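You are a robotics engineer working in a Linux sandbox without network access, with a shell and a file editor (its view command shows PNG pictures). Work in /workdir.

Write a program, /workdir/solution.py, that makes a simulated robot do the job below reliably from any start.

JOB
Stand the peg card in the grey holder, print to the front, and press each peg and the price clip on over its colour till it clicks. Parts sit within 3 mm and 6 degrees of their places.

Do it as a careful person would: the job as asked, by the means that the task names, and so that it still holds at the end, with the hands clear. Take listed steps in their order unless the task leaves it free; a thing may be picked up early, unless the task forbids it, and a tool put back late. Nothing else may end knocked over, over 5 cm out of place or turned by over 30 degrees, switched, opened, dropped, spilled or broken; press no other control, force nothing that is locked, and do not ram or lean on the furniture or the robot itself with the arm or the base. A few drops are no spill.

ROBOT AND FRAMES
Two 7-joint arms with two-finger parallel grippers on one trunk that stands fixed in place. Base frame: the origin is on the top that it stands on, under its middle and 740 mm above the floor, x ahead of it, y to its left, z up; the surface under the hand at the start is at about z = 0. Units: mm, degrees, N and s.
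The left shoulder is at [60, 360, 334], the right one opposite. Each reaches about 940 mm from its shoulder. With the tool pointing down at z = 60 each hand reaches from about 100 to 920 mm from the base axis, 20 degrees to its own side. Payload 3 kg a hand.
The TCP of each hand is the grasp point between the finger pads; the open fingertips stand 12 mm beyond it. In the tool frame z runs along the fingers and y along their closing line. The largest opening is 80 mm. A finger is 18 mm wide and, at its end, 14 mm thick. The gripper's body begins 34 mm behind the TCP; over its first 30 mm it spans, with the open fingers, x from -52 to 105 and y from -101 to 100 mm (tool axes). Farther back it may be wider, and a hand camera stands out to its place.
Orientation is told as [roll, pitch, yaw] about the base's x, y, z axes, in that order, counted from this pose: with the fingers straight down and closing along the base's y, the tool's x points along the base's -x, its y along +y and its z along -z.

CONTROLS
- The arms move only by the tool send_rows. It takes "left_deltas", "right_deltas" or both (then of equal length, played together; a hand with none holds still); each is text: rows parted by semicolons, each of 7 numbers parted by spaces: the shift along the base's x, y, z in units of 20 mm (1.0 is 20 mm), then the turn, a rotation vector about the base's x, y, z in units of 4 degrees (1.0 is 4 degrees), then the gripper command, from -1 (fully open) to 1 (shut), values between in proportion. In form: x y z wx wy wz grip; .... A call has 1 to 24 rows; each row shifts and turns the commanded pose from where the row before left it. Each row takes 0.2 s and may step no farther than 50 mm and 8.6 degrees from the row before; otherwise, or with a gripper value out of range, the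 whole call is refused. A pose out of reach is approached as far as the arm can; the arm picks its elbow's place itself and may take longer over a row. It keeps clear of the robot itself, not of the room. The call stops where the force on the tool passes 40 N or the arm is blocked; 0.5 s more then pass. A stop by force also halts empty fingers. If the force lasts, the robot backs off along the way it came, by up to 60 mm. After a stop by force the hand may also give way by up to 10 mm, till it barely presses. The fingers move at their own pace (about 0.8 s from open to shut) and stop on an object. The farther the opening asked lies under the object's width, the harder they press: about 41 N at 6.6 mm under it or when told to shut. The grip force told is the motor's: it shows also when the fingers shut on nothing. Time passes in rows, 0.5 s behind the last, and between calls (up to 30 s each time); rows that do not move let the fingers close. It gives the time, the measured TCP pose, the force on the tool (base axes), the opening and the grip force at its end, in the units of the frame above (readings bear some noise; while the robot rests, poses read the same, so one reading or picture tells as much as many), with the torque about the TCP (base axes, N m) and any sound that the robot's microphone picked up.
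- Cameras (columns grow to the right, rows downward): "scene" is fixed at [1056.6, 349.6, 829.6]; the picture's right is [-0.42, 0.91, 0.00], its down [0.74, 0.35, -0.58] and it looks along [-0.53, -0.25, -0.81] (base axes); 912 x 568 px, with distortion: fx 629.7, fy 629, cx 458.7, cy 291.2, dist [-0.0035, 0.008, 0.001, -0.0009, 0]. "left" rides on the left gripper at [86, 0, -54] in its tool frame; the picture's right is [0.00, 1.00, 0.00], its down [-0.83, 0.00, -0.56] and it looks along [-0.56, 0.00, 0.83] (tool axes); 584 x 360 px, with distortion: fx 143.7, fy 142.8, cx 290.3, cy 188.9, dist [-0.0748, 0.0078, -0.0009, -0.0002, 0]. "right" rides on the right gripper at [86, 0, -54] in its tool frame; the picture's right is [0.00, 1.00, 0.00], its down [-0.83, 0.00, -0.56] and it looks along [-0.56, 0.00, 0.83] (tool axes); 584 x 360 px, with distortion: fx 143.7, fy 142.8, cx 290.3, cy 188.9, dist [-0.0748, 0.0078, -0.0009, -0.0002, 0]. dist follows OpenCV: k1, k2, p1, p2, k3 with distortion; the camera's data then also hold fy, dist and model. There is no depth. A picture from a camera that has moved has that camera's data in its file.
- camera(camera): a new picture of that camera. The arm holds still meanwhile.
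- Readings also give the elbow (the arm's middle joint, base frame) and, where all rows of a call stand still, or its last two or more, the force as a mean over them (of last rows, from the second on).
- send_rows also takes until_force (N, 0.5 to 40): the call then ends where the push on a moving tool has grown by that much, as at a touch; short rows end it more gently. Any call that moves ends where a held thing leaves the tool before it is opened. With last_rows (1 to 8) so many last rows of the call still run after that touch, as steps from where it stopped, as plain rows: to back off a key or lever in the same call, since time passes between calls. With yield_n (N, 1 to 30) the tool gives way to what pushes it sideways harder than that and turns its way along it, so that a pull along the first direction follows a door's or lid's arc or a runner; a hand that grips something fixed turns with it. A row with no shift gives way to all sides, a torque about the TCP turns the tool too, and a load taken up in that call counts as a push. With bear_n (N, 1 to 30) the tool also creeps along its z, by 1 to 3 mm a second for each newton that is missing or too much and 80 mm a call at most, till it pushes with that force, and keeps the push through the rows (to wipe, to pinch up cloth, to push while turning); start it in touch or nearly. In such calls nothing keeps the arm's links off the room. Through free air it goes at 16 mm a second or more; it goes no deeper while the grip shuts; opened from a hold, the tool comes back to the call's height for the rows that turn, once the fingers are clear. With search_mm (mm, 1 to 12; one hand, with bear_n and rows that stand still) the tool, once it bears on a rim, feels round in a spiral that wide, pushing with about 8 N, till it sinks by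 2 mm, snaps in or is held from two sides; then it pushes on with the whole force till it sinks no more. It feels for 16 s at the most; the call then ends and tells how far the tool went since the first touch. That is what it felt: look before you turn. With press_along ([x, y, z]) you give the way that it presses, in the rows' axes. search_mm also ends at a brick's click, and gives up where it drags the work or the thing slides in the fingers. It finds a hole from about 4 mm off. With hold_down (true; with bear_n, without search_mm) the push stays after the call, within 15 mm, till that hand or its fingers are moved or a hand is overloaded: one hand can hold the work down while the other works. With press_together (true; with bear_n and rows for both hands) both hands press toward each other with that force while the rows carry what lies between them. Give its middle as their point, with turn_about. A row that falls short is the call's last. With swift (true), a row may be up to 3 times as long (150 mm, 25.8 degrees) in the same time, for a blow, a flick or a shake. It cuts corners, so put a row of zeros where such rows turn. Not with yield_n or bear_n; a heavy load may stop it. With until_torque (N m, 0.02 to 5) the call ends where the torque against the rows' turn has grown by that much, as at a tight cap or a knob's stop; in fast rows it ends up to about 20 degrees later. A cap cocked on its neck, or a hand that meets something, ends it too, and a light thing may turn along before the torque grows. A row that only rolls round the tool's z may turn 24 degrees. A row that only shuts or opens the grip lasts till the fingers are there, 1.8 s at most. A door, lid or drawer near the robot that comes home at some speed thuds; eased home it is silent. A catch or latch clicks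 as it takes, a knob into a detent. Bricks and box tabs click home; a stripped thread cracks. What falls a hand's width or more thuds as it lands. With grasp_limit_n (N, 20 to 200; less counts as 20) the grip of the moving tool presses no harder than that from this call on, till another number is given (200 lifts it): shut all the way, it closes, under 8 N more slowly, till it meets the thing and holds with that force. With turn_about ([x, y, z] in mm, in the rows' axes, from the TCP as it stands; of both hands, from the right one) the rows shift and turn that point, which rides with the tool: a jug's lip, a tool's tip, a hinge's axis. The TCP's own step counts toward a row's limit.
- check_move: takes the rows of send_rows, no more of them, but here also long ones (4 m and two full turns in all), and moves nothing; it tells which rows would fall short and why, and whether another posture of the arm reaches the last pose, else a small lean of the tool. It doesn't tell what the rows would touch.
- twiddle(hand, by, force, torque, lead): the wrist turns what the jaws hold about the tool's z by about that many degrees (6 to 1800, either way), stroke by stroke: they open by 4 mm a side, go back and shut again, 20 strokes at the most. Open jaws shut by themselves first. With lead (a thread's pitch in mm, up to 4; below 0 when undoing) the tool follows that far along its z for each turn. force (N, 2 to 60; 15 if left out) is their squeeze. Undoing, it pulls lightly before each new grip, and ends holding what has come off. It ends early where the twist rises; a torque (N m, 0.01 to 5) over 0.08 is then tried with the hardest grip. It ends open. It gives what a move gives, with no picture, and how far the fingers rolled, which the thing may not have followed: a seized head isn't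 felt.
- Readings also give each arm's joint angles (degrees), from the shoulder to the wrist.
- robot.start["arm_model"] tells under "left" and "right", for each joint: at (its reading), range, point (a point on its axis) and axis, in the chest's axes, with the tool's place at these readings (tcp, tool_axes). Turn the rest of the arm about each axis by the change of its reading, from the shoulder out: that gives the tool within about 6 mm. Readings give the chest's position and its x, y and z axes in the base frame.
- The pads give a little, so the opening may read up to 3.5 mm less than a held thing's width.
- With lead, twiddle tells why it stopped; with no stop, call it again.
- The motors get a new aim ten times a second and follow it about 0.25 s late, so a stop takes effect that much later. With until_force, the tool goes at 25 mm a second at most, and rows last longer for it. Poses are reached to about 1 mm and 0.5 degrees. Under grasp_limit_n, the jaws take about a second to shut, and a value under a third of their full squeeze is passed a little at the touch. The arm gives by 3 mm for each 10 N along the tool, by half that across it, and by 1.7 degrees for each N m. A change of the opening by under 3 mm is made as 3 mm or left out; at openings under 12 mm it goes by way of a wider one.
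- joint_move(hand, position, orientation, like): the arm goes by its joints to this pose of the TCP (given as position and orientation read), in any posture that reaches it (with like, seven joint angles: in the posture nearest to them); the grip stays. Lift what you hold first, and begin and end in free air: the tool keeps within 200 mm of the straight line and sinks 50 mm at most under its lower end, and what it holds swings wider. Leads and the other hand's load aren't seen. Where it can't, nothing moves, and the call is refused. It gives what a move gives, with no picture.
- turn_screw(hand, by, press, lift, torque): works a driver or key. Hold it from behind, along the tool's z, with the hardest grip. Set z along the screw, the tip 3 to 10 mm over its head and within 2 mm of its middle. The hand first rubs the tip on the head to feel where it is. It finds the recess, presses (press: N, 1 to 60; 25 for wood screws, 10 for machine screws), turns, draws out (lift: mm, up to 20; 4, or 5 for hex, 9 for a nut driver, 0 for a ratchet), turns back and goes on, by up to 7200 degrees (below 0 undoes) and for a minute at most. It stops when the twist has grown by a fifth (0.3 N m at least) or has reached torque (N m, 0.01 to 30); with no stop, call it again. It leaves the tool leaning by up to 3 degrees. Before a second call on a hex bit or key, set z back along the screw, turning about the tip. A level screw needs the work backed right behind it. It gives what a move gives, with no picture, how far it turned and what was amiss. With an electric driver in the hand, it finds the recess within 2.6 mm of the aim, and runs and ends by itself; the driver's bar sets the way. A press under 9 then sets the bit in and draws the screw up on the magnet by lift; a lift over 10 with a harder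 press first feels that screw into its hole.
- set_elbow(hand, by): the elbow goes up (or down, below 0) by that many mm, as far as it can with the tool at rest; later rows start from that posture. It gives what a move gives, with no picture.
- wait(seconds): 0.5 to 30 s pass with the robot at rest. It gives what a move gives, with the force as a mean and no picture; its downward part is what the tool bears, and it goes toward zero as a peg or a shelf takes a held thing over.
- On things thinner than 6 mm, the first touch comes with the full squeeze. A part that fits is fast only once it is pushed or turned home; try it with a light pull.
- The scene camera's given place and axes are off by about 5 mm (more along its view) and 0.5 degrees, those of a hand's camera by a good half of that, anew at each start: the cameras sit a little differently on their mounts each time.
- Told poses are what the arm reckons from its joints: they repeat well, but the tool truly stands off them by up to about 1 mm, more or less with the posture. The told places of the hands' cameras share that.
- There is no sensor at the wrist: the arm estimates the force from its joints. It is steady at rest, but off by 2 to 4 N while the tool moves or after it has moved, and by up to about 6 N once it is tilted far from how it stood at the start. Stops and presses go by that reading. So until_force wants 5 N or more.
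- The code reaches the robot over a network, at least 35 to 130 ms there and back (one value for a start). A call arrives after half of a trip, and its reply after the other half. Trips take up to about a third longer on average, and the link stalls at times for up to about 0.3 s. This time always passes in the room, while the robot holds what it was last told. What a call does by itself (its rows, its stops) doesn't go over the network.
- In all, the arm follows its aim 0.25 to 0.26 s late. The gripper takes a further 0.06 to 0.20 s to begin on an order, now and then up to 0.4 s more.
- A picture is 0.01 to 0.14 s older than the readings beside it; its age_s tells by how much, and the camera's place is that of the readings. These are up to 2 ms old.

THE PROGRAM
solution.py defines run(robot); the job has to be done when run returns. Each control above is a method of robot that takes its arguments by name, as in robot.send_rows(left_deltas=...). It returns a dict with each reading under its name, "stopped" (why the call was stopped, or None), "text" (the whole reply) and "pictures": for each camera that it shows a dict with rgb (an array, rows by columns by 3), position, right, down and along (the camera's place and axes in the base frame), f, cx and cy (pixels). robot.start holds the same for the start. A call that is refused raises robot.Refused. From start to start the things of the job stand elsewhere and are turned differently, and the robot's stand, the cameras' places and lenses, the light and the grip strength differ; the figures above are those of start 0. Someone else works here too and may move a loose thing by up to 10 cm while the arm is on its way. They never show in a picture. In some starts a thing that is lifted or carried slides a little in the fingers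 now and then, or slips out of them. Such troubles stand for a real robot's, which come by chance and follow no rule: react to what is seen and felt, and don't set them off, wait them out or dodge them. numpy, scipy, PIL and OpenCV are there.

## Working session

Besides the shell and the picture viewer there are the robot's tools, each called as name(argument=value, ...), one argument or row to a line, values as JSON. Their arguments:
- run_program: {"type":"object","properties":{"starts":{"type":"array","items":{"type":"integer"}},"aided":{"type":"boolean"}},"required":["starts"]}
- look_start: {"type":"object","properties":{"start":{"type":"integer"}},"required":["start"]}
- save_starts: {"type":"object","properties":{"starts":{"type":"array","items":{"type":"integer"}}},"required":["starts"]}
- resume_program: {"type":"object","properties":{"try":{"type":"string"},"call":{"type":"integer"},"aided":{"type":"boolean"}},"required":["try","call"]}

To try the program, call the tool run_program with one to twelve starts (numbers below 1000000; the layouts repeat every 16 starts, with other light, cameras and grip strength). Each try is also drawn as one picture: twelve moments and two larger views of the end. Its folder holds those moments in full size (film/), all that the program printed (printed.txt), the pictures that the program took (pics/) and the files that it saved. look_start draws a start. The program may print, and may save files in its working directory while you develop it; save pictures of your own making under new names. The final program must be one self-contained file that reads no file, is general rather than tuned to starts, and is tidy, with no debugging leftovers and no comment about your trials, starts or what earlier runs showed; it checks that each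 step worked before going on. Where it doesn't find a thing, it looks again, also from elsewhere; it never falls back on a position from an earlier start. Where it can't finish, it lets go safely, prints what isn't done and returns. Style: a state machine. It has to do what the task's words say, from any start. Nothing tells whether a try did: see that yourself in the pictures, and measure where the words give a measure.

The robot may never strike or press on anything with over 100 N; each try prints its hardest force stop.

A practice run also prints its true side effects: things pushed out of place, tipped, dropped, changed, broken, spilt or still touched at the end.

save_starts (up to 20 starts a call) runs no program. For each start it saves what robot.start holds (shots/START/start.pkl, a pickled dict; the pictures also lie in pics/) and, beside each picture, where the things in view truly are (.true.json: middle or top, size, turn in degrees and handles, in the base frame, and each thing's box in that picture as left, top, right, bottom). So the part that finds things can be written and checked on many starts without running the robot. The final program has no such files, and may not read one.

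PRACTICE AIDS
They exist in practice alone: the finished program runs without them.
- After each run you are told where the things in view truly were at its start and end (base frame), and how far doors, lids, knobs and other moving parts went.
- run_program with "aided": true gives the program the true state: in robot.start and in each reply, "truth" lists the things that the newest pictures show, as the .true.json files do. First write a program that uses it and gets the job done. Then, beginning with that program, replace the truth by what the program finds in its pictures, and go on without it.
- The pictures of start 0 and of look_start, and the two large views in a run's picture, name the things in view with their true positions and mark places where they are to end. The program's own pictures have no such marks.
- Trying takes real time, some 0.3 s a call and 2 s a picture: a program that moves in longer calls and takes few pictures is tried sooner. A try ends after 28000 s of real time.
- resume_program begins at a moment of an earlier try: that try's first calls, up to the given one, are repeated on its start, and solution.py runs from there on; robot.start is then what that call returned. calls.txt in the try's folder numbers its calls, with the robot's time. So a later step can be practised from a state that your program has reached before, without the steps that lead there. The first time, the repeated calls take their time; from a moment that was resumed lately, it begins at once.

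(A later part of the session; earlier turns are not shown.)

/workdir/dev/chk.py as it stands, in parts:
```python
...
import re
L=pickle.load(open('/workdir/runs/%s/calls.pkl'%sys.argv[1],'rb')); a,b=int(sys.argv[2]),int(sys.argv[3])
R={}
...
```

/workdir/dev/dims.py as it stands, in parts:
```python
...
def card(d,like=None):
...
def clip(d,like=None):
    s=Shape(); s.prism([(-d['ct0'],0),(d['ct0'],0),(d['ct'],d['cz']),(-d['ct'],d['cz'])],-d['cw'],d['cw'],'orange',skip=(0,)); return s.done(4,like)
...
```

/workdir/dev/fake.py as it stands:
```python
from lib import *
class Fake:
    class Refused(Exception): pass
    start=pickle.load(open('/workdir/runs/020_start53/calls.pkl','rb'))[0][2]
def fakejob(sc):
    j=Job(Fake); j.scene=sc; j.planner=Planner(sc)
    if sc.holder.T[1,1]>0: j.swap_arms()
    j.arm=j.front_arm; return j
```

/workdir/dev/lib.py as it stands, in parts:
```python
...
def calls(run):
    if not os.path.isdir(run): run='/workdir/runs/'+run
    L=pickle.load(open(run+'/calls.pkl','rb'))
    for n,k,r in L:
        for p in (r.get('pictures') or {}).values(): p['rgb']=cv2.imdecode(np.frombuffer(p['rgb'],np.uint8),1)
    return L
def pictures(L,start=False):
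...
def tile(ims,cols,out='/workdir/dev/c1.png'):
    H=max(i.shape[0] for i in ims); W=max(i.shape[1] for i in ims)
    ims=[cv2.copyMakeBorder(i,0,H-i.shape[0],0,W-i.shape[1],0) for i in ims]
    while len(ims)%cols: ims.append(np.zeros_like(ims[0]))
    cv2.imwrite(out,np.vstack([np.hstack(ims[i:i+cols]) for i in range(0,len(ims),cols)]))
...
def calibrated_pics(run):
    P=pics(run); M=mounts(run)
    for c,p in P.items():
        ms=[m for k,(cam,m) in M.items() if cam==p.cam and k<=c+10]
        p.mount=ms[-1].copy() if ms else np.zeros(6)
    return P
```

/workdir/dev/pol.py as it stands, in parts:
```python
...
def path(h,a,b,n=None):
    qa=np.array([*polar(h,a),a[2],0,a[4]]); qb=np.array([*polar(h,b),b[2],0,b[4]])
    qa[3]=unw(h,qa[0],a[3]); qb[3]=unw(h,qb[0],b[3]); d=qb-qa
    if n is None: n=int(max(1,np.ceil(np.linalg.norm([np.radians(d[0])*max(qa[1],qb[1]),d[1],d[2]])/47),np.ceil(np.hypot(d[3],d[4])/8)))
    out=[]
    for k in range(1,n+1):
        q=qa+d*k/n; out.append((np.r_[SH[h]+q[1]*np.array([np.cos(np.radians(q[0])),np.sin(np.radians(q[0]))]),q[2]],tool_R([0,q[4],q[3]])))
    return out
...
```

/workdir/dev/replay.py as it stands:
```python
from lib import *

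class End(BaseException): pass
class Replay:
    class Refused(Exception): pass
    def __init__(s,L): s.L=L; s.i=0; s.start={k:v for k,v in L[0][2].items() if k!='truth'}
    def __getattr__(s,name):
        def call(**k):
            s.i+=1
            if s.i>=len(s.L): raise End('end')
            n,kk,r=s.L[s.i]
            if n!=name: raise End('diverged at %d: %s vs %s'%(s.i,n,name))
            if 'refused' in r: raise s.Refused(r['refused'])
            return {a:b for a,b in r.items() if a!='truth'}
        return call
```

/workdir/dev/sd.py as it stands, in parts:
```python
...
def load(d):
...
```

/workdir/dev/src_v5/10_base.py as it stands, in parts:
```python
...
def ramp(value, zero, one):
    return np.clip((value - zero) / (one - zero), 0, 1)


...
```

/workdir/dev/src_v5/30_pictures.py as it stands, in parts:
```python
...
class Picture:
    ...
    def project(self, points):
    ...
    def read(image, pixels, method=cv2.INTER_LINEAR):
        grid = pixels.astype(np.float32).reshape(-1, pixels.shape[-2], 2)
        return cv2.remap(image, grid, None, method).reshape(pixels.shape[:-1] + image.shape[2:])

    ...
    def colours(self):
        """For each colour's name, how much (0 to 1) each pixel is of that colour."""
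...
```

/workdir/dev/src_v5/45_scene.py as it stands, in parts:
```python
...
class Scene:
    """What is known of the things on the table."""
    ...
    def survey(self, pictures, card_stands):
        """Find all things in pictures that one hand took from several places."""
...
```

```bash
cd /workdir && grep -H "^stray" runs/02[5-8]*/notes.txt | awk -F'[][]' '$2<0.8' | cut -c6-110; cat dev/sd.py | head -50
```

```text
026_start49/notes.txt:stray orange [0.74] [875.15  66.11  16.61] [ 0.89  0.08 -0.44] [0.43 0.1  0.9 ]
026_start49/notes.txt:stray orange [0.74] [874.72  65.99  16.7 ] [ 0.9   0.09 -0.44] [0.43 0.09 0.9 ]
026_start49/notes.txt:stray orange [0.76] [875.48  65.94  16.2 ] [ 0.89  0.09 -0.44] [0.43 0.08 0.9 ]
026_start49/notes.txt:stray orange [0.74] [875.95  66.25  15.89] [ 0.89  0.09 -0.44] [0.43 0.11 0.89]
027_start1611/notes.txt:stray yellow [0.6] [ 351.81 -143.28   35.63] [-0.95  0.29 -0.07] [-0.12 -0.58 -0.
027_start1611/notes.txt:stray yellow [0.42] [ 589.82 -154.01   10.67] [0.14 0.99 0.08] [-0.19  0.11 -0.98
027_start1611/notes.txt:stray yellow [0.61] [613.46  47.23  -4.35] [0.59 0.1  0.8 ] [-0.8   0.16  0.57]
027_start1613/notes.txt:stray yellow [0.52] [ 394.41 -291.     29.38] [ 0.48 -0.64 -0.6 ] [ 0.37 -0.47  0
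027_start1613/notes.txt:stray yellow [0.38] [584.23  35.82  21.05] [-0.71  0.04  0.7 ] [-0.69  0.19 -0.7 
027_start1613/notes.txt:stray yellow [0.39] [ 374.81 -267.48   19.31] [-0.55  0.84  0.02] [-0.06 -0.06  1
027_start1613/notes.txt:stray yellow [0.47] [ 809.47 -148.24    7.6 ] [ 0.84  0.43 -0.33] [0.33 0.07 0.94
027_start1613/notes.txt:stray yellow [0.46] [ 394.2  -292.7    18.87] [-0.53  0.62  0.57] [-0.73  0.01 -0
027_start1613/notes.txt:stray yellow [0.36] [ 796.35 -151.34   12.14] [ 0.87  0.39 -0.3 ] [ 0.4  -0.22  0
027_start1613/notes.txt:stray yellow [0.47] [ 376.06 -285.54   16.18] [ 0.8  -0.57 -0.21] [0.44 0.3  0.85
027_start1613/notes.txt:stray yellow [0.52] [568.47  59.78  12.66] [ 0.96 -0.2   0.17] [ 0.26  0.84 -0.48
027_start3214/notes.txt:stray yellow [0.4] [715.98 198.34  28.65] [ 0.9   0.33 -0.3 ] [0.12 0.47 0.87]
027_start3214/notes.txt:stray yellow [0.51] [557.3   10.03   7.54] [ 0.15 -0.18  0.97] [ 0.99  0.09 -0.13
027_start3214/notes.txt:stray yellow [0.36] [543.44  10.5  -11.14] [ 0.2  -0.06  0.98] [ 0.98  0.04 -0.2 
027_start3214/notes.txt:stray yellow [0.32] [257.58 219.65  29.6 ] [ 0.79 -0.61  0.  ] [0.61 0.79 0.07]
027_start3214/notes.txt:stray yellow [0.31] [721.57 202.11  28.  ] [ 0.85  0.41 -0.32] [0.06 0.53 0.84]
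027_start3214/notes.txt:stray yellow [0.51] [554.59   8.99  10.43] [ 0.08  0.17 -0.98] [-0.98 -0.18 -0.11
027_start53/notes.txt:stray orange [0.63] [717.51 -56.37   5.64] [-0.58 -0.8   0.12] [ 0.05 -0.19 -0.98]
027_start53/notes.txt:stray orange [0.68] [717.53 -56.12   6.27] [-0.57 -0.82  0.09] [ 0.07 -0.16 -0.98]
027_start53/notes.txt:stray orange [0.7] [715.47 -59.1   10.02] [-0.55 -0.83  0.03] [ 0.82 -0.55 -0.15]
027_start53/notes.txt:stray orange [0.73] [715.64 -58.95   9.64] [-0.55 -0.83  0.03] [ 0.82 -0.55 -0.16]
"""dataset of close views: replays the runs and pickles the arguments of find_stray"""
import sys,pickle,os,glob,importlib.util
from replay import *
def dataset(runs):
    out=[]
    for run in runs:
        N=open('/workdir/runs/%s/notes.txt'%run).read().split('\n'); P=calibrated_pics(run); cams=[]; sv=None; sc=None; last=[]
        for l in N:
            m=re.match(r'  #(\d+) camera (left|right)',l)
            if m: cams.append(int(m[1]))
            if l.startswith('survey') and sc is None:
                sc=Scene(); ps=[copy(P[c]) for c in cams[-4:]]
                for p in ps: p.mount=ps[0].mount
                sc.survey(ps,False); sc.card.T=sc.card_seat; sc.waiting=[]; sc.card.riders=()
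            if l.startswith('card '): sc.card.T=sc.card_seat@from_twist(np.array(l.split('[')[1][:-1].split(),float))
            if l.startswith('stray'):
                colour=l.split()[1]; mid=np.array(l.split('] [')[1].split(),float); ps=[P[c] for c in cams[-3:]]
                if any(c==colour and np.linalg.norm(m-mid)<8 for c,m in last): continue
                last.append((colour,mid))
                tr=list({(t['name'],tuple(np.round(np.array(t['centre'])/4))):t for p in ps for t in p.truth if ('peg' in t['name'] or 'clip' in t['name']) and 'card' not in t['name'] and 'rail' not in t['name']}.values())
                t=min((t for t in tr if (colour if colour!='orange' else 'clip') in t['name']),key=lambda t:np.linalg.norm(t['centre']-mid))
                others=[(u['name'].split()[0].replace('price','orange'),u) for u in tr if np.linalg.norm(np.subtract(u['centre'],t['centre']))>5 and u['tilt']<5]
                out.append(dict(run=run,call=cams[-1],colour=colour,mid=mid,pics=[(p.data,p.mount,p.hand,p.opening) for p in ps],truth=t,others=others,
                    scene=dict(holder=sc.holder.T,card=sc.card.T,rest=sc.rest.T,leaflet=sc.leaflet.T,bars=sc.bar_colours,rails=[(r.shape.bounds[0,1]*2,r.T) for r in sc.rails])))
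    return out
def load(d):
    s=d['scene']; sc=Scene(); sc.bar_colours=s['bars']
    sc.holder=Thing('holder',holder_shape(),s['holder']); sc.card=Thing('card',card_shape(s['bars']),s['card']); sc.rest=Thing('rest',rest_shape(),s['rest']); sc.leaflet=Thing('leaflet',leaflet_shape(),s['leaflet'])
    sc.rails=[Thing('rail',rail_shape(l),T) for l,T in s['rails']]; sc.card.riders=sc.mounted.values()
    for c,u in d['others']:
        p=new_part(c,np.eye(4)); p.T=pose(u['centre'],u['yaw'])@inverse(p.middle)
        if u['centre'][2]>100: sc.mounted[int(np.abs(BAR_PLACES-(inverse(sc.card.T)@p.T)[0,3]).argmin())]=p
        else: sc.waiting.append(p)
    return sc,[Picture(a,m.copy(),h,o) for a,m,h,o in d['pics']]
if __name__=='__main__':
    D=dataset([os.path.basename(r) for r in sorted(glob.glob('/workdir/runs/%s*'%sys.argv[1]))]); pickle.dump(D,open('sd%s.pkl'%sys.argv[1],'wb'))
    for i,d in enumerate(D): print(i,d['run'][9:],d['call'],d['colour'],d['truth']['centre'],d['truth']['tilt'],d['truth']['yaw'],(d['mid']-d['truth']['centre']).round(1))
```

```bash
cd /workdir/dev && ls; timeout 550 python sd.py 027 2>&1 | tail -70
```

```text
all.py
build.sh
c1.png
c2.png
chk.py
crop.py
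ctx.sh
dims.py
e1.py
e10.py
e11.py
e2.py
e3.py
e4.py
e5.py
e6.py
e7.py
e8.py
e9.py
ed.py
explib.py
fake.py
fit3.pkl
fitlib0.py
ih1.pkl
ih2.pkl
lib.py
m0.png
m1.png
m2.png
m3.png
mc.py
mont.py
pol.py
rep.py
replay.py
sc17.py
scenes.pkl
scenes.py
sd.py
sd020.pkl
seq.py
src_v1
src_v2
src_v3
src_v4
src_v5
st.sh
story.py
t.py
t2.py
t3.py
t4.py
t5.py
t6.py
t7.py
t8.py
t9.py
tap.py
tile.py
vl.py
0 1611 172 yellow [360.0, -145.0, 46.0] 0 -17.0 [ -8.2   1.7 -10.4]
1 1611 182 yellow [360.0, -145.0, 46.0] 0 -17.0 [229.8  -9.  -35.3]
2 1611 191 yellow [360.0, -145.0, 46.0] 0 -17.0 [253.5 192.2 -50.4]
3 1611 342 red [457.0, -50.0, 113.0] 30 0.0 [0.2 0.4 0.2]
4 1611 637 green [569.0, -50.0, 133.0] 11 -1.0 [ 1.   0.2 -0.3]
5 1613 162 yellow [404.0, -307.0, 12.0] 100 126.0 [-9.6 16.  17.4]
6 1613 171 yellow [401.0, -241.0, 46.0] 0 36.0 [183.2 276.8 -25. ]
7 1613 181 yellow [372.0, -262.0, 46.0] 0 36.0 [  2.8  -5.5 -26.7]
8 1613 190 yellow [401.0, -241.0, 46.0] 0 36.0 [408.5  92.8 -38.4]
9 1613 261 yellow [404.0, -307.0, 12.0] 100 126.0 [-9.8 14.3  6.9]
10 1613 270 yellow [437.0, -50.0, 109.0] 1 0.0 [ 359.4 -101.3  -96.9]
11 1613 280 yellow [404.0, -307.0, 12.0] 100 126.0 [-27.9  21.5   4.2]
12 1613 289 yellow [437.0, -50.0, 109.0] 1 0.0 [131.5 109.8 -96.3]
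13 1613 412 red [506.0, -50.0, 112.0] 26 0.0 [0.4 0.3 1.3]
14 1613 508 yellow [404.0, -307.0, 12.0] 100 126.0 [-0.1  0.3  1.5]
15 1613 530 yellow [629.0, -186.0, 34.0] 0 76.0 [ 0.5 -0.5  0.3]
16 1613 613 blue [594.0, -50.0, 116.0] 61 0.0 [-0.5  0.2  1. ]
17 1613 634 blue [681.0, -281.0, 34.0] 0 -22.0 [ 0.3 -0.1  0.3]
18 1613 769 green [914.0, -218.0, 6.0] 90 21.0 [-0.2 -0.1  0.5]
19 1613 890 green [613.0, -276.0, 6.0] 90 -122.0 [0.1 0.3 1. ]
20 1613 910 green [681.0, -281.0, 34.0] 0 -54.0 [ 0.5  0.2 -0.1]
21 3214 161 yellow [714.0, 212.0, 46.0] 0 -151.0 [  2.  -13.7 -17.4]
22 3214 171 yellow [682.0, 194.0, 46.0] 0 -151.0 [-124.7 -184.   -38.5]
23 3214 180 yellow [682.0, 194.0, 46.0] 0 -151.0 [-138.6 -183.5  -57.1]
24 3214 190 yellow [682.0, 194.0, 46.0] 0 -151.0 [-424.4   25.7  -16.4]
25 3214 276 yellow [682.0, 194.0, 46.0] 0 -151.0 [-155.  -189.1  -41.6]
26 3214 427 red [556.0, 50.0, 133.0] 13 -179.0 [-0.  -0.4 -0.1]
27 3214 448 red [480.0, 280.0, 34.0] 0 170.0 [ 0.   0.4 -0.2]
28 3214 476 yellow [736.0, 182.0, 34.0] 0 -160.0 [ 0.1 -0.2 -0.1]
29 3214 633 blue [479.0, 50.0, 112.0] 29 -179.0 [ 1.9 -0.2 -0.2]
30 3214 772 green [348.0, 286.0, 34.0] 0 143.0 [-0.2 -0.5 -0.1]
31 3214 880 orange [187.0, 146.0, 5.0] 90 -1.0 [-0.8  0.1  0.8]
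32 3214 936 orange [430.0, 279.0, 26.0] 0 167.0 [ 0.2  0.4 -0.3]
33 51 266 blue [611.0, -211.0, 6.0] 90 -103.0 [ 0.7 -0.4  1.4]
34 51 289 blue [565.0, -277.0, 6.0] 90 -3.0 [ 0.3 -0.3  0.7]
35 51 314 blue [380.0, -279.0, 34.0] 0 -74.0 [ 0.3 -0.7  0. ]
36 51 342 blue [674.0, -202.0, 33.0] 62 5.0 [0.6 0.2 0.4]
37 51 507 blue [542.0, -201.0, 9.0] 90 -170.0 [-0.1  0.1  0.7]
38 51 527 blue [662.0, -293.0, 9.0] 90 68.0 [-0.   0.2  0.1]
39 51 550 blue [512.0, -292.0, 9.0] 90 -109.0 [-0.9  0.1 -0. ]
40 51 576 blue [581.0, -278.0, 34.0] 0 97.0 [ 0.5 -0.4  0.1]
41 51 606 red [708.0, -198.0, 33.0] 62 4.0 [-0.1 -0.2  0.9]
42 51 628 red [662.0, -292.0, 6.0] 90 -33.0 [-0.1 -0.6  0.6]
43 51 650 red [680.0, -280.0, 34.0] 0 -110.0 [-0.3  0.2  0.5]
44 51 859 orange [679.0, -100.0, 118.0] 0 0.0 [-0.1 -0.2  0.9]
45 51 908 blue [584.0, -320.0, 6.0] 90 -111.0 [ 0.1 -0.1  1.1]
46 51 982 blue [463.0, -290.0, 6.0] 90 -29.0 [-0.9 -1.2  2.9]
47 51 1005 blue [380.0, -279.0, 6.0] 90 -29.0 [-0.4  0.2  1.3]
48 53 164 yellow [373.0, -114.0, 6.0] 90 77.0 [0.2 1.1 1.2]
49 53 187 yellow [461.0, -290.0, 6.0] 90 -30.0 [0.3 0.  1.4]
50 53 211 yellow [479.0, -231.0, 34.0] 0 -74.0 [ 1.2 -0.1  0.6]
51 53 342 red [403.0, -170.0, 6.0] 90 111.0 [0.8 0.8 1.2]
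52 53 364 red [501.0, -305.0, 6.0] 90 180.0 [ 1.2 -0.   0.6]
53 53 387 red [529.0, -281.0, 34.0] 0 -79.0 [ 1.5 -0.3  1. ]
54 53 629 green [377.0, -141.0, 6.0] 90 161.0 [0.9 0.8 0.9]
55 53 653 green [512.0, -273.0, 6.0] 90 0.0 [1.3 0.  1.2]
56 53 674 green [512.0, -227.0, 6.0] 90 2.0 [0.6 0.8 0.9]
57 53 1024 green [488.0, -266.0, 6.0] 90 -86.0 [1.2 0.  0.7]
58 53 1046 green [679.0, -185.0, 34.0] 0 -104.0 [ 0.7 -0.2  0.3]
59 53 1161 orange [714.0, -59.0, 5.0] 90 146.0 [3.5 2.6 0.6]
```

```bash
cd /workdir/dev && cat replay.py lib.py | head -70; grep -n -E "^(spots|STATE search)" ../runs/027_start{1611,1613,3214}/notes.txt | cut -c1-260; cat t9.py | head -40
```

```text
from lib import *

class End(BaseException): pass
class Replay:
    class Refused(Exception): pass
    def __init__(s,L): s.L=L; s.i=0; s.start={k:v for k,v in L[0][2].items() if k!='truth'}
    def __getattr__(s,name):
        def call(**k):
            s.i+=1
            if s.i>=len(s.L): raise End('end')
            n,kk,r=s.L[s.i]
            if n!=name: raise End('diverged at %d: %s vs %s'%(s.i,n,name))
            if 'refused' in r: raise s.Refused(r['refused'])
            return {a:b for a,b in r.items() if a!='truth'}
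        return call
import glob,pickle,sys,time,os,json
_src=''.join(open(f).read() for f in sorted(glob.glob('/workdir/src/[1-9]*.py')))
open('/workdir/dev/all.py','w').write(_src)
def note(*a):
    if os.environ.get('V'): print(*a)
exec(compile(_src,'/workdir/dev/all.py','exec'))
np.set_printoptions(suppress=True,precision=2,linewidth=200)
def calls(run):
    if not os.path.isdir(run): run='/workdir/runs/'+run
    L=pickle.load(open(run+'/calls.pkl','rb'))
    for n,k,r in L:
        for p in (r.get('pictures') or {}).values(): p['rgb']=cv2.imdecode(np.frombuffer(p['rgb'],np.uint8),1)
    return L
def pictures(L,start=False):
    M={}; out=[]; R={}
    for i,(n,k,r) in enumerate(L):
        R.update(r)
        if n=='start' and not start: continue
        for c,p in (r.get('pictures') or {}).items():
            m=M.setdefault(c,np.zeros(6))
            P=Picture(p,m) if c=='scene' else Picture(p,m,pose(R[c+'_position'],*R[c+'_orientation'][::-1]),R[c+'_gripper_width'])
            P.cam=c; P.opening=R.get(c+'_gripper_width'); P.call=i; P.truth=r.get('truth'); out.append(P)
    return out
def truths(L):
    T={}
    for n,k,r in L:
        for t in r.get('truth') or []: T[(t['name'],tuple(t['centre']))]=t
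    return list(T.values())
def survey_run(s): return '/workdir/runs/%03d_start%d'%(7+s//8,s)
def overlay(P,things,k=2,crop=None,others=None,reach=2):
    im=cv2.resize(np.ascontiguousarray(P.rgb[...,::-1]).clip(0,255).astype(np.uint8),None,fx=k,fy=k,interpolation=cv2.INTER_CUBIC)
    for t in things:
        f=P.edges(t,others or things,reach)
        if f is None: continue
        for p,o,w in zip(P.project(f[0]),f[2],f[4]):
            cv2.circle(im,tuple(np.round(((p+.5)*k-.5)*16).astype(int).tolist()),16,(255,0,255) if abs(o)<1 and w>0 else (0,0,0),-1,cv2.LINE_AA,4)
    if crop is not None: im=im[crop[1]*k:crop[3]*k,crop[0]*k:crop[2]*k]
    return im
def tile(ims,cols,out='/workdir/dev/c1.png'):
    H=max(i.shape[0] for i in ims); W=max(i.shape[1] for i in ims)
    ims=[cv2.copyMakeBorder(i,0,H-i.shape[0],0,W-i.shape[1],0) for i in ims]
    while len(ims)%cols: ims.append(np.zeros_like(ims[0]))
    cv2.imwrite(out,np.vstack([np.hstack(ims[i:i+cols]) for i in range(0,len(ims),cols)]))
def err(t,tr,name,per=180,off=np.eye(4)):
    T=t.T@off
    c=min([q for q in tr if name in q['name']],key=lambda q:np.hypot(*(T[:2,3]-q['centre'][:2])))
    d=apply(inverse(pose(c['centre'],c['yaw'])),T[:3,3]); return np.r_[d[:2],wrap(yaw_of(T)-c['yaw'],per)].round(1)
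def cropat(P,pt,w=60,h=50,k=4,things=(),others=None):
    c=P.project(np.array([pt],float))[0].astype(int); H,W=P.rgb.shape[:2]
    x0=int(np.clip(c[0]-w,0,W-2*w)); y0=int(np.clip(c[1]-h,0,H-2*h))
    return overlay(P,list(things),k,(x0,y0,x0+2*w,y0+2*h),others)
def pics(run): return {p.call:p for p in pictures(calls(run))}
import re
def mounts(run):
    """call number -> mount after each survey"""
../runs/027_start1611/notes.txt:214:STATE search 1
../runs/027_start1611/notes.txt:234:spots yellow [array([ 321., -135.,    8.]), array([ 588., -159.,    8.]), array([594.,  21.,  30.])]
../runs/027_start1611/notes.txt:430:STATE search 4
../runs/027_start1611/notes.txt:450:spots red [array([449.69, -50.04, 127.95])]
../runs/027_start1611/notes.txt:802:STATE search 10
../runs/027_start1611/notes.txt:822:spots green [array([575.41, -50.15, 128.02])]
../runs/027_start1611/notes.txt:1363:STATE search 11
../runs/027_start1611/notes.txt:1383:spots blue []
../runs/027_start1611/notes.txt:1407:STATE search 11
../runs/027_start1611/notes.txt:1427:spots blue []
../runs/027_start1613/notes.txt:189:STATE search 1
../runs/027_start1613/notes.txt:209:spots yellow [array([ 420., -318.,    8.]), array([591.,  33.,   8.]), array([ 378., -288.,   30.]), array([ 789., -159.,   30.])]
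../runs/027_start1613/notes.txt:312:STATE search 5
../runs/027_start1613/notes.txt:332:spots yellow [array([ 420., -318.,    8.]), array([ 828., -147.,    8.]), array([ 381., -285.,   30.]), array([579.,  18.,  30.])]
../runs/027_start1613/notes.txt:504:STATE search 4
../runs/027_start1613/notes.txt:524:spots red [array([495.37, -50.15, 127.98])]
../runs/027_start1613/notes.txt:620:STATE search 9
../runs/027_start1613/notes.txt:640:spots yellow [array([ 423., -318.,    8.]), array([ 795., -168.,    8.]), array([ 381., -288.,   30.]), array([ 729., -195.,   30.])]
../runs/027_start1613/notes.txt:752:STATE search 7
../runs/027_start1613/notes.txt:772:spots blue [array([611.14, -50.05, 127.9 ])]
../runs/027_start1613/notes.txt:949:STATE search 10
../runs/027_start1613/notes.txt:969:spots green [array([ 909., -216.,    8.])]
../runs/027_start1613/notes.txt:1095:STATE search 10
../runs/027_start3214/notes.txt:187:STATE search 1
../runs/027_start3214/notes.txt:207:spots yellow [array([735., 183.,   8.]), array([498., -18.,   8.]), array([552.,  18.,  30.]), array([267., 204.,  30.])]
../runs/027_start3214/notes.txt:305:STATE search 1
../runs/027_start3214/notes.txt:325:spots yellow [array([726., 186.,   8.]), array([498., -18.,   8.]), array([570.,  21.,  30.]), array([300., 171.,  30.])]
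../runs/027_start3214/notes.txt:517:STATE search 4
../runs/027_start3214/notes.txt:537:spots red [array([553.62,  50.56, 127.42]), array([525.,  21.,   8.])]
../runs/027_start3214/notes.txt:576:STATE search 5
../runs/027_start3214/notes.txt:596:spots yellow [array([735., 183.,   8.]), array([501.,   9.,   8.]), array([201., 261.,  30.]), array([555.,  21.,  30.])]
../runs/027_start3214/notes.txt:774:STATE search 7
../runs/027_start3214/notes.txt:794:spots blue [array([489.  ,  50.53, 127.63])]
../runs/027_start3214/notes.txt:946:STATE search 10
../runs/027_start3214/notes.txt:966:spots green [array([345., 285.,   8.])]
../runs/027_start3214/notes.txt:1084:STATE search 12
../runs/027_start3214/notes.txt:1104:spots orange [array([186., 156.,   8.])]
../runs/027_start3214/notes.txt:1145:STATE search 12
from scenes import *
sc=scene(11); j=fakejob(sc)
for j.bar in range(9):
    a,g=next(j.options()); j.arm=a; p=g.thing; sc.waiting.remove(p); sc.mounted[j.bar]=p; p.T=sc.seat(j.bar)
j.bar=9; print([(p.name,p.T[:2,3].round()) for p in sc.waiting])
p=j.spare_part
for g in head_grasps(p):
    for a in j.arms:
        gap=j.planner.gap(a,[raised(g.hand,32),g.hand],g.opening,[p])
        if gap>1 or g.cost in(0,70): print(a.name,g.cost,to_twist(g.T).round(),a.spans(g.hand),round(a.to_polar(g.hand)[3]),round(gap,1),[j.shortfall(a,s,g) for s in sc.seats(9)])
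```

```bash
cd /workdir/dev && sed -n '/^def mounts/,$p' lib.py; cat > u1.py <<'E'
from sd import *
ims=[]
for run,line in (('027_start1613',209),('027_start3214',207),('027_start1611',234)):
    N=open('/workdir/runs/%s/notes.txt'%run).read().split('\n')[:line]
    cams=[int(m[1]) for l in N if (m:=re.match(r'  #(\d+) camera (left|right)',l))][-6:]
    P=calibrated_pics(run); ps=[P[c] for c in cams]
    p=ps[1]
    ims.append(np.ascontiguousarray(p.rgb[...,::-1]).clip(0,255).astype(np.uint8))
    ims.append(cv2.cvtColor((p.colours['yellow']*255).astype(np.uint8),cv2.COLOR_GRAY2BGR))
tile(ims,2)
E
python u1.py
```

```text
def mounts(run):
    """call number -> mount after each survey"""
    out={}; last=0; cam=None
    for l in open('/workdir/runs/%s/notes.txt'%run):
        m=re.match(r'  #(\d+) camera (left|right)',l)
        if m: last,cam=int(m[1]),m[2]
        if l.startswith('survey'): out[last]=(cam,np.array(l.split('[')[1].split(']')[0].split(),float))
    return out
def calibrated_pics(run):
    P=pics(run); M=mounts(run)
    for c,p in P.items():
        ms=[m for k,(cam,m) in M.items() if cam==p.cam and k<=c+10]
        p.mount=ms[-1].copy() if ms else np.zeros(6)
    return P
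```

View /workdir/dev/c1.png

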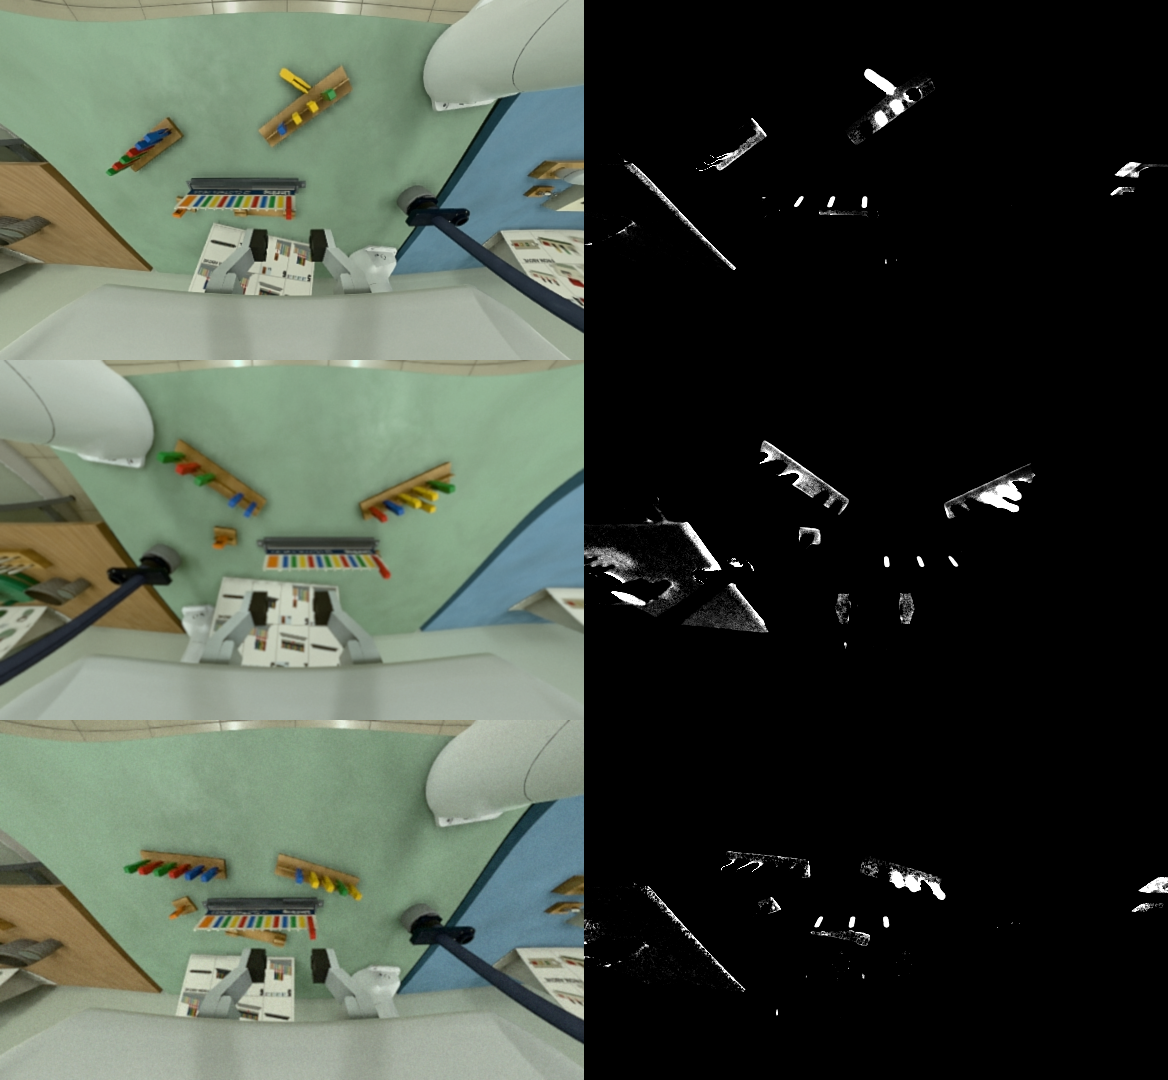

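```bash
cd /workdir/dev && cat scenes.py | head -30; cat > u2.py <<'E'
from sd import *
import matplotlib; matplotlib.use('Agg'); import matplotlib.pyplot as plt
runs=[os.path.basename(r) for r in sorted(glob.glob('/workdir/runs/028*')+glob.glob('/workdir/runs/027*'))][:12]
fig,ax=plt.subplots(4,6,figsize=(18,12)); ax=ax.ravel()
for k,run in enumerate(runs):
    N=open('/workdir/runs/%s/notes.txt'%run).read().split('\n'); cams=[]
    for l in N:
        if m:=re.match(r'  #(\d+) camera (left|right)',l): cams.append(int(m[1]))
        if l.startswith('survey'): break
    L=pickle.load(open('/workdir/runs/%s/calls.pkl'%run,'rb'))[:cams[-1]+1]
    for n,kk,r in L:
        for p in (r.get('pictures') or {}).values(): p['rgb']=cv2.imdecode(np.frombuffer(p['rgb'],np.uint8),1)
    ps=pictures(L)[-4:]; ps[0].mount+=np.array(l.split('[')[1].split(']')[0].split(),float)
    sc=Scene(); sc.survey(ps,False)
    Y=[];W=[];B=[]
    for p in ps:
        hsv=cv2.cvtColor(p.rgb/255,cv2.COLOR_RGB2HSV)
        def m(clouds):
            z=np.zeros(p.free.shape,np.uint8)
            for c in clouds: cv2.fillConvexPoly(z,cv2.convexHull(p.project(c).round().astype(np.int32)),1)
            return z
        y=m([t.cloud for t in sc.waiting if t.colour=='yellow']); w=m([t.cloud for t in sc.rails+[sc.rest]]); c=m([sc.card.cloud])
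        ok=(p.colours['yellow']>.5)&(p.free>0)
        Y.append(hsv[(y>0)&ok]); W.append(hsv[(w>0)&ok&(cv2.dilate(y,np.ones((7,7)))==0)&(c==0)]); B.append(hsv[(c>0)&ok])
    for D,col in ((W,'brown'),(Y,'gold'),(B,'b')):
        D=np.vstack(D); ax[2*k].plot(D[:,0],D[:,1],'.',c=col,ms=2); ax[2*k+1].plot(D[:,2],D[:,1],'.',c=col,ms=2)
    ax[2*k].set_title(run); ax[2*k].axis([38,70,.45,1]); ax[2*k+1].axis([.1,1.1,.45,1])
plt.tight_layout(); plt.savefig('c1.png',dpi=75)
E
python u2.py
```

```text
from fake import *
def build():
    S={}
    for r in sorted(glob.glob('/workdir/runs/0[12]*_start*'),reverse=True):
        s=int(r.split('start')[1]); 
        if s%16 in S or not os.path.exists(r+'/notes.txt'): continue
        cams=[]
        for l in open(r+'/notes.txt'):
            m=re.match(r'  #(\d+) camera (left|right)',l)
            if m: cams.append(int(m[1]))
            if l.startswith('survey'): break
        else: continue
        P=calibrated_pics(os.path.basename(r)); ps=[P[c] for c in cams[-4:]]
        for p in ps: p.mount=ps[0].mount
        sc=Scene(); sc.survey(ps,False)
        S[s%16]=dict(holder=sc.holder.T,rest=sc.rest.T,leaflet=sc.leaflet.T,bars=sc.bar_colours,rails=[(r.shape.bounds[0,1]*2,r.T) for r in sc.rails],parts=[(p.colour,p.T) for p in sc.waiting]); print(r,s%16,len(sc.waiting))
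    pickle.dump(S,open('scenes.pkl','wb'))
def scene(l):
    s=pickle.load(open('/workdir/dev/scenes.pkl','rb'))[l]; sc=Scene(); sc.bar_colours=s['bars']
    sc.holder=Thing('holder',holder_shape(),s['holder']); sc.card=Thing('card',card_shape(s['bars']),sc.card_seat); sc.rest=Thing('rest',rest_shape(),s['rest']); sc.leaflet=Thing('leaflet',leaflet_shape(),s['leaflet'])
    sc.rails=[Thing('rail',rail_shape(l),T) for l,T in s['rails']]; sc.card.riders=sc.mounted.values()
    sc.waiting=[new_part(c,T) for c,T in s['parts']]
    return sc
if __name__=='__main__': build()Traceback (most recent call last):
  File "/workdir/dev/u2.py", line 2, in <module>
    import matplotlib; matplotlib.use('Agg'); import matplotlib.pyplot as plt
    ^^^^^^^^^^^^^^^^^
ModuleNotFoundError: No module named 'matplotlib'
```

View /workdir/dev/c1.png

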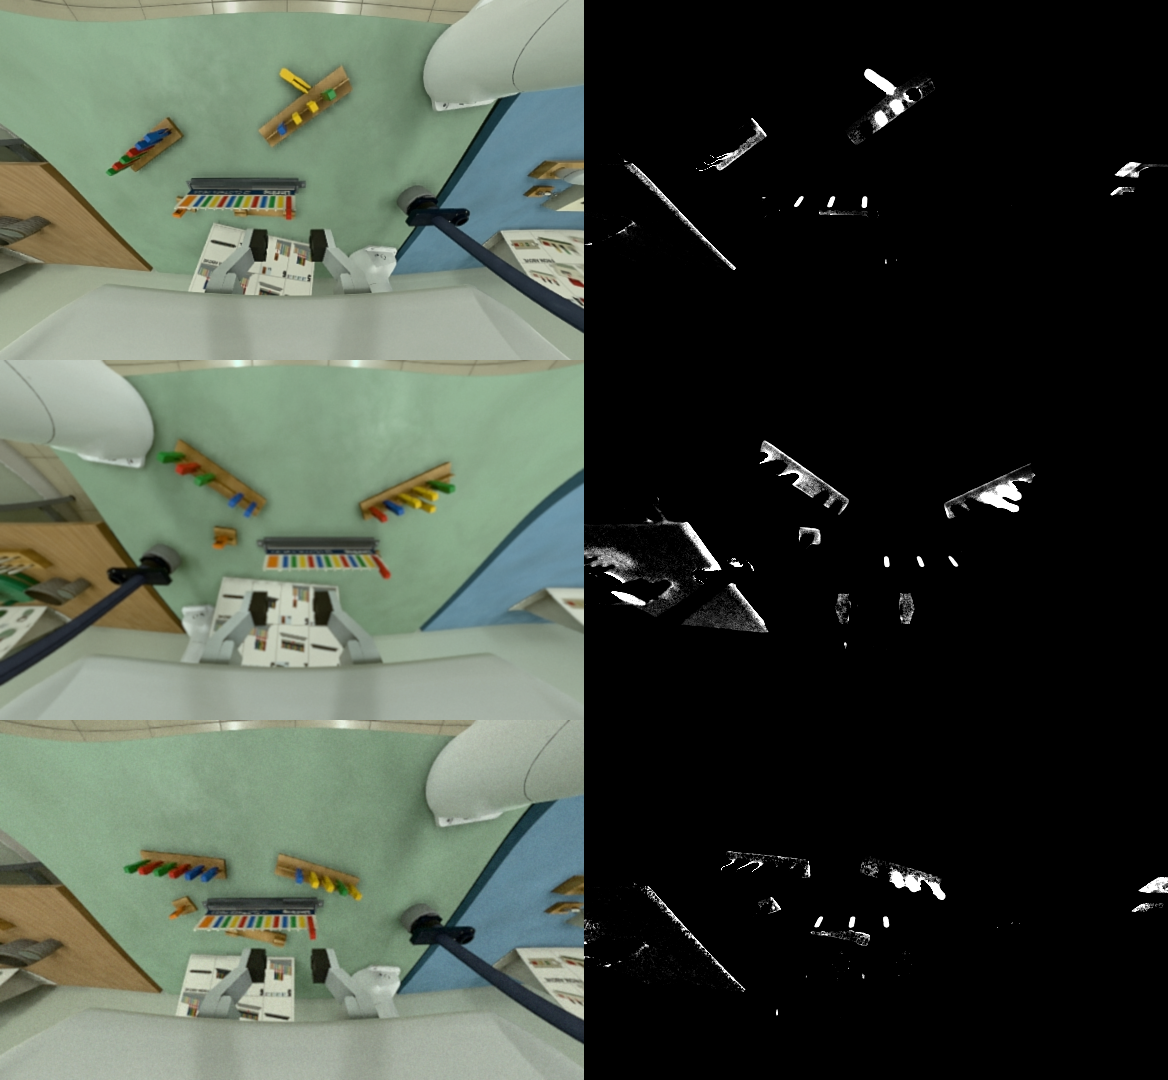

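```bash
cd /workdir/dev && python - <<'E'
s=open('u2.py').read()
s=s.replace("import matplotlib; matplotlib.use('Agg'); import matplotlib.pyplot as plt\n","").replace("fig,ax=plt.subplots(4,6,figsize=(18,12)); ax=ax.ravel()","ims=[];ALL=[]")
s=s[:s.index("    for D,col in")]+'''    a=np.full((200,400,3),255,np.uint8); ALL.append([np.vstack(D) for D in (W,Y,B)])
    for D,col in ((W,(20,60,130)),(Y,(0,200,230)),(B,(255,0,0))):
        for h,s,v in np.vstack(D):
            y=int((1-s)/.55*199); cv2.circle(a,(int((h-38)/32*199),y),0,col,-1); cv2.circle(a,(200+int((v-.1)*199),y),0,col,-1)
    a[:,0]=a[:,200]=a[0]=0
    for s in (.9,.8,.7,.6): a[int((1-s)/.55*199),::6]=0
    for h in (42,46,50,54): a[::6,int((h-38)/32*199)]=0
    ims.append(a)
tile(ims,3); pickle.dump(ALL,open('ywb.pkl','wb'))
'''
open('u2.py','w').write(s)
E
python u2.py
```

```text
(no output)
```

View /workdir/dev/c1.png

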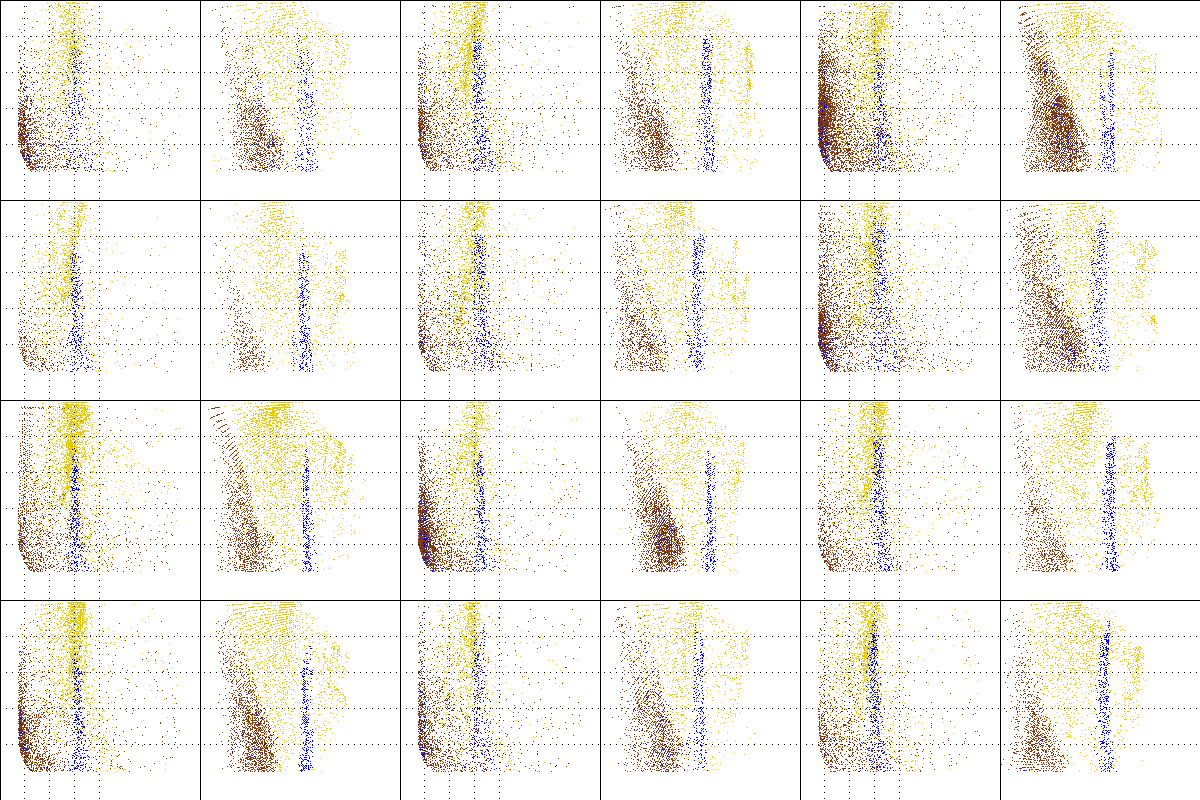

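```bash
cd /workdir/dev && cat > u3.py <<'E'
from lib import *
A=pickle.load(open('ywb.pkl','rb'))
for lo,a,b in ((41,1.1,1.25),(43,1.1,1.25),(44,1.1,1.25),(43,1.05,1.2),(44,1.05,1.2),(45,1.0,1.2)):
    f=lambda D:(ramp(D[:,0],lo-2,lo+2)*ramp(D[:,1]+D[:,2],a,b)).mean()
    R=np.array([[f(D) for D in r] for r in A]); print(lo,a,b,'wood max',R[:,0].max().round(2),'peg min',R[:,1].min().round(2),'bar min',R[:,2].min().round(2), R.mean(0))
E
python u3.py; cat ed.py; cat chk.py | head -40; ls ../runs | grep -E "^00[78]" | tr '\n' ' '
```

```text
41 1.1 1.25 wood max 0.07 peg min 0.8 bar min 0.63 [0.03 0.87 0.75]
43 1.1 1.25 wood max 0.04 peg min 0.79 bar min 0.62 [0.01 0.86 0.74]
44 1.1 1.25 wood max 0.02 peg min 0.79 bar min 0.61 [0.01 0.85 0.74]
43 1.05 1.2 wood max 0.09 peg min 0.86 bar min 0.68 [0.04 0.91 0.8 ]
44 1.05 1.2 wood max 0.05 peg min 0.85 bar min 0.67 [0.02 0.89 0.8 ]
45 1.0 1.2 wood max 0.06 peg min 0.83 bar min 0.67 [0.03 0.87 0.8 ]
def sub(f,a,b,n=1):
    import glob
    f=glob.glob('/workdir/src/%s*'%f)[0]
    s=open(f).read(); assert a in s,(f,a); open(f,'w').write(s.replace(a,b,n))
def between(f,a,b,new):
    """replace from the start of a up to (not including) b; b None = end of file"""
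    import glob
    f=glob.glob('/workdir/src/%s*'%f)[0]
    s=open(f).read(); i=s.index(a); j=len(s) if b is None else s.index(b,i); open(f,'w').write(s[:i]+new+s[j:])
from lib import *
import re
L=pickle.load(open('/workdir/runs/%s/calls.pkl'%sys.argv[1],'rb')); a,b=int(sys.argv[2]),int(sys.argv[3])
R={}
for i,(n,k,r) in enumerate(L):
    R.update(r)
    if a<=i<=b:
        if n=='joint_move': print(i,n,k['hand'],r.get(k['hand']+'_joint angles'),r.get('refused'))
        if n!='check_move' or 'text' not in r: continue
        h=list(k)[0][:-7]
        T=pose(R[h+'_position'],*R[h+'_orientation'][::-1]); P=[]
        for row in k[h+'_deltas'].split(';'):
            v=np.array(row.split(),float); T=stepped(T,v[:3]*20,v[3:6]*4); P.append(T)
        m=re.search(r'short: row (.*?) \(row (\d+): (.*?); short by ([\d.]+) mm and ([\d.]+) degrees(.*)',r['text'])
        print(i,h[0],len(P),P[-1][:3,3].round(),'yaw',round(yaw_of(P[-1])),'lean',round(-np.degrees(np.arcsin(P[-1][2,0]))),*(('|',m[1].replace(' ',''),P[int(m[2])-1][:3,3].round(),m[3][-12:],m[4],m[6][2:18]) if m else ['OK']))
007_start0 007_start1 007_start2 007_start3 007_start4 007_start5 007_start6 007_start7 008_start10 008_start11 008_start12 008_start13 008_start14 008_start15 008_start8 008_start9 
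```

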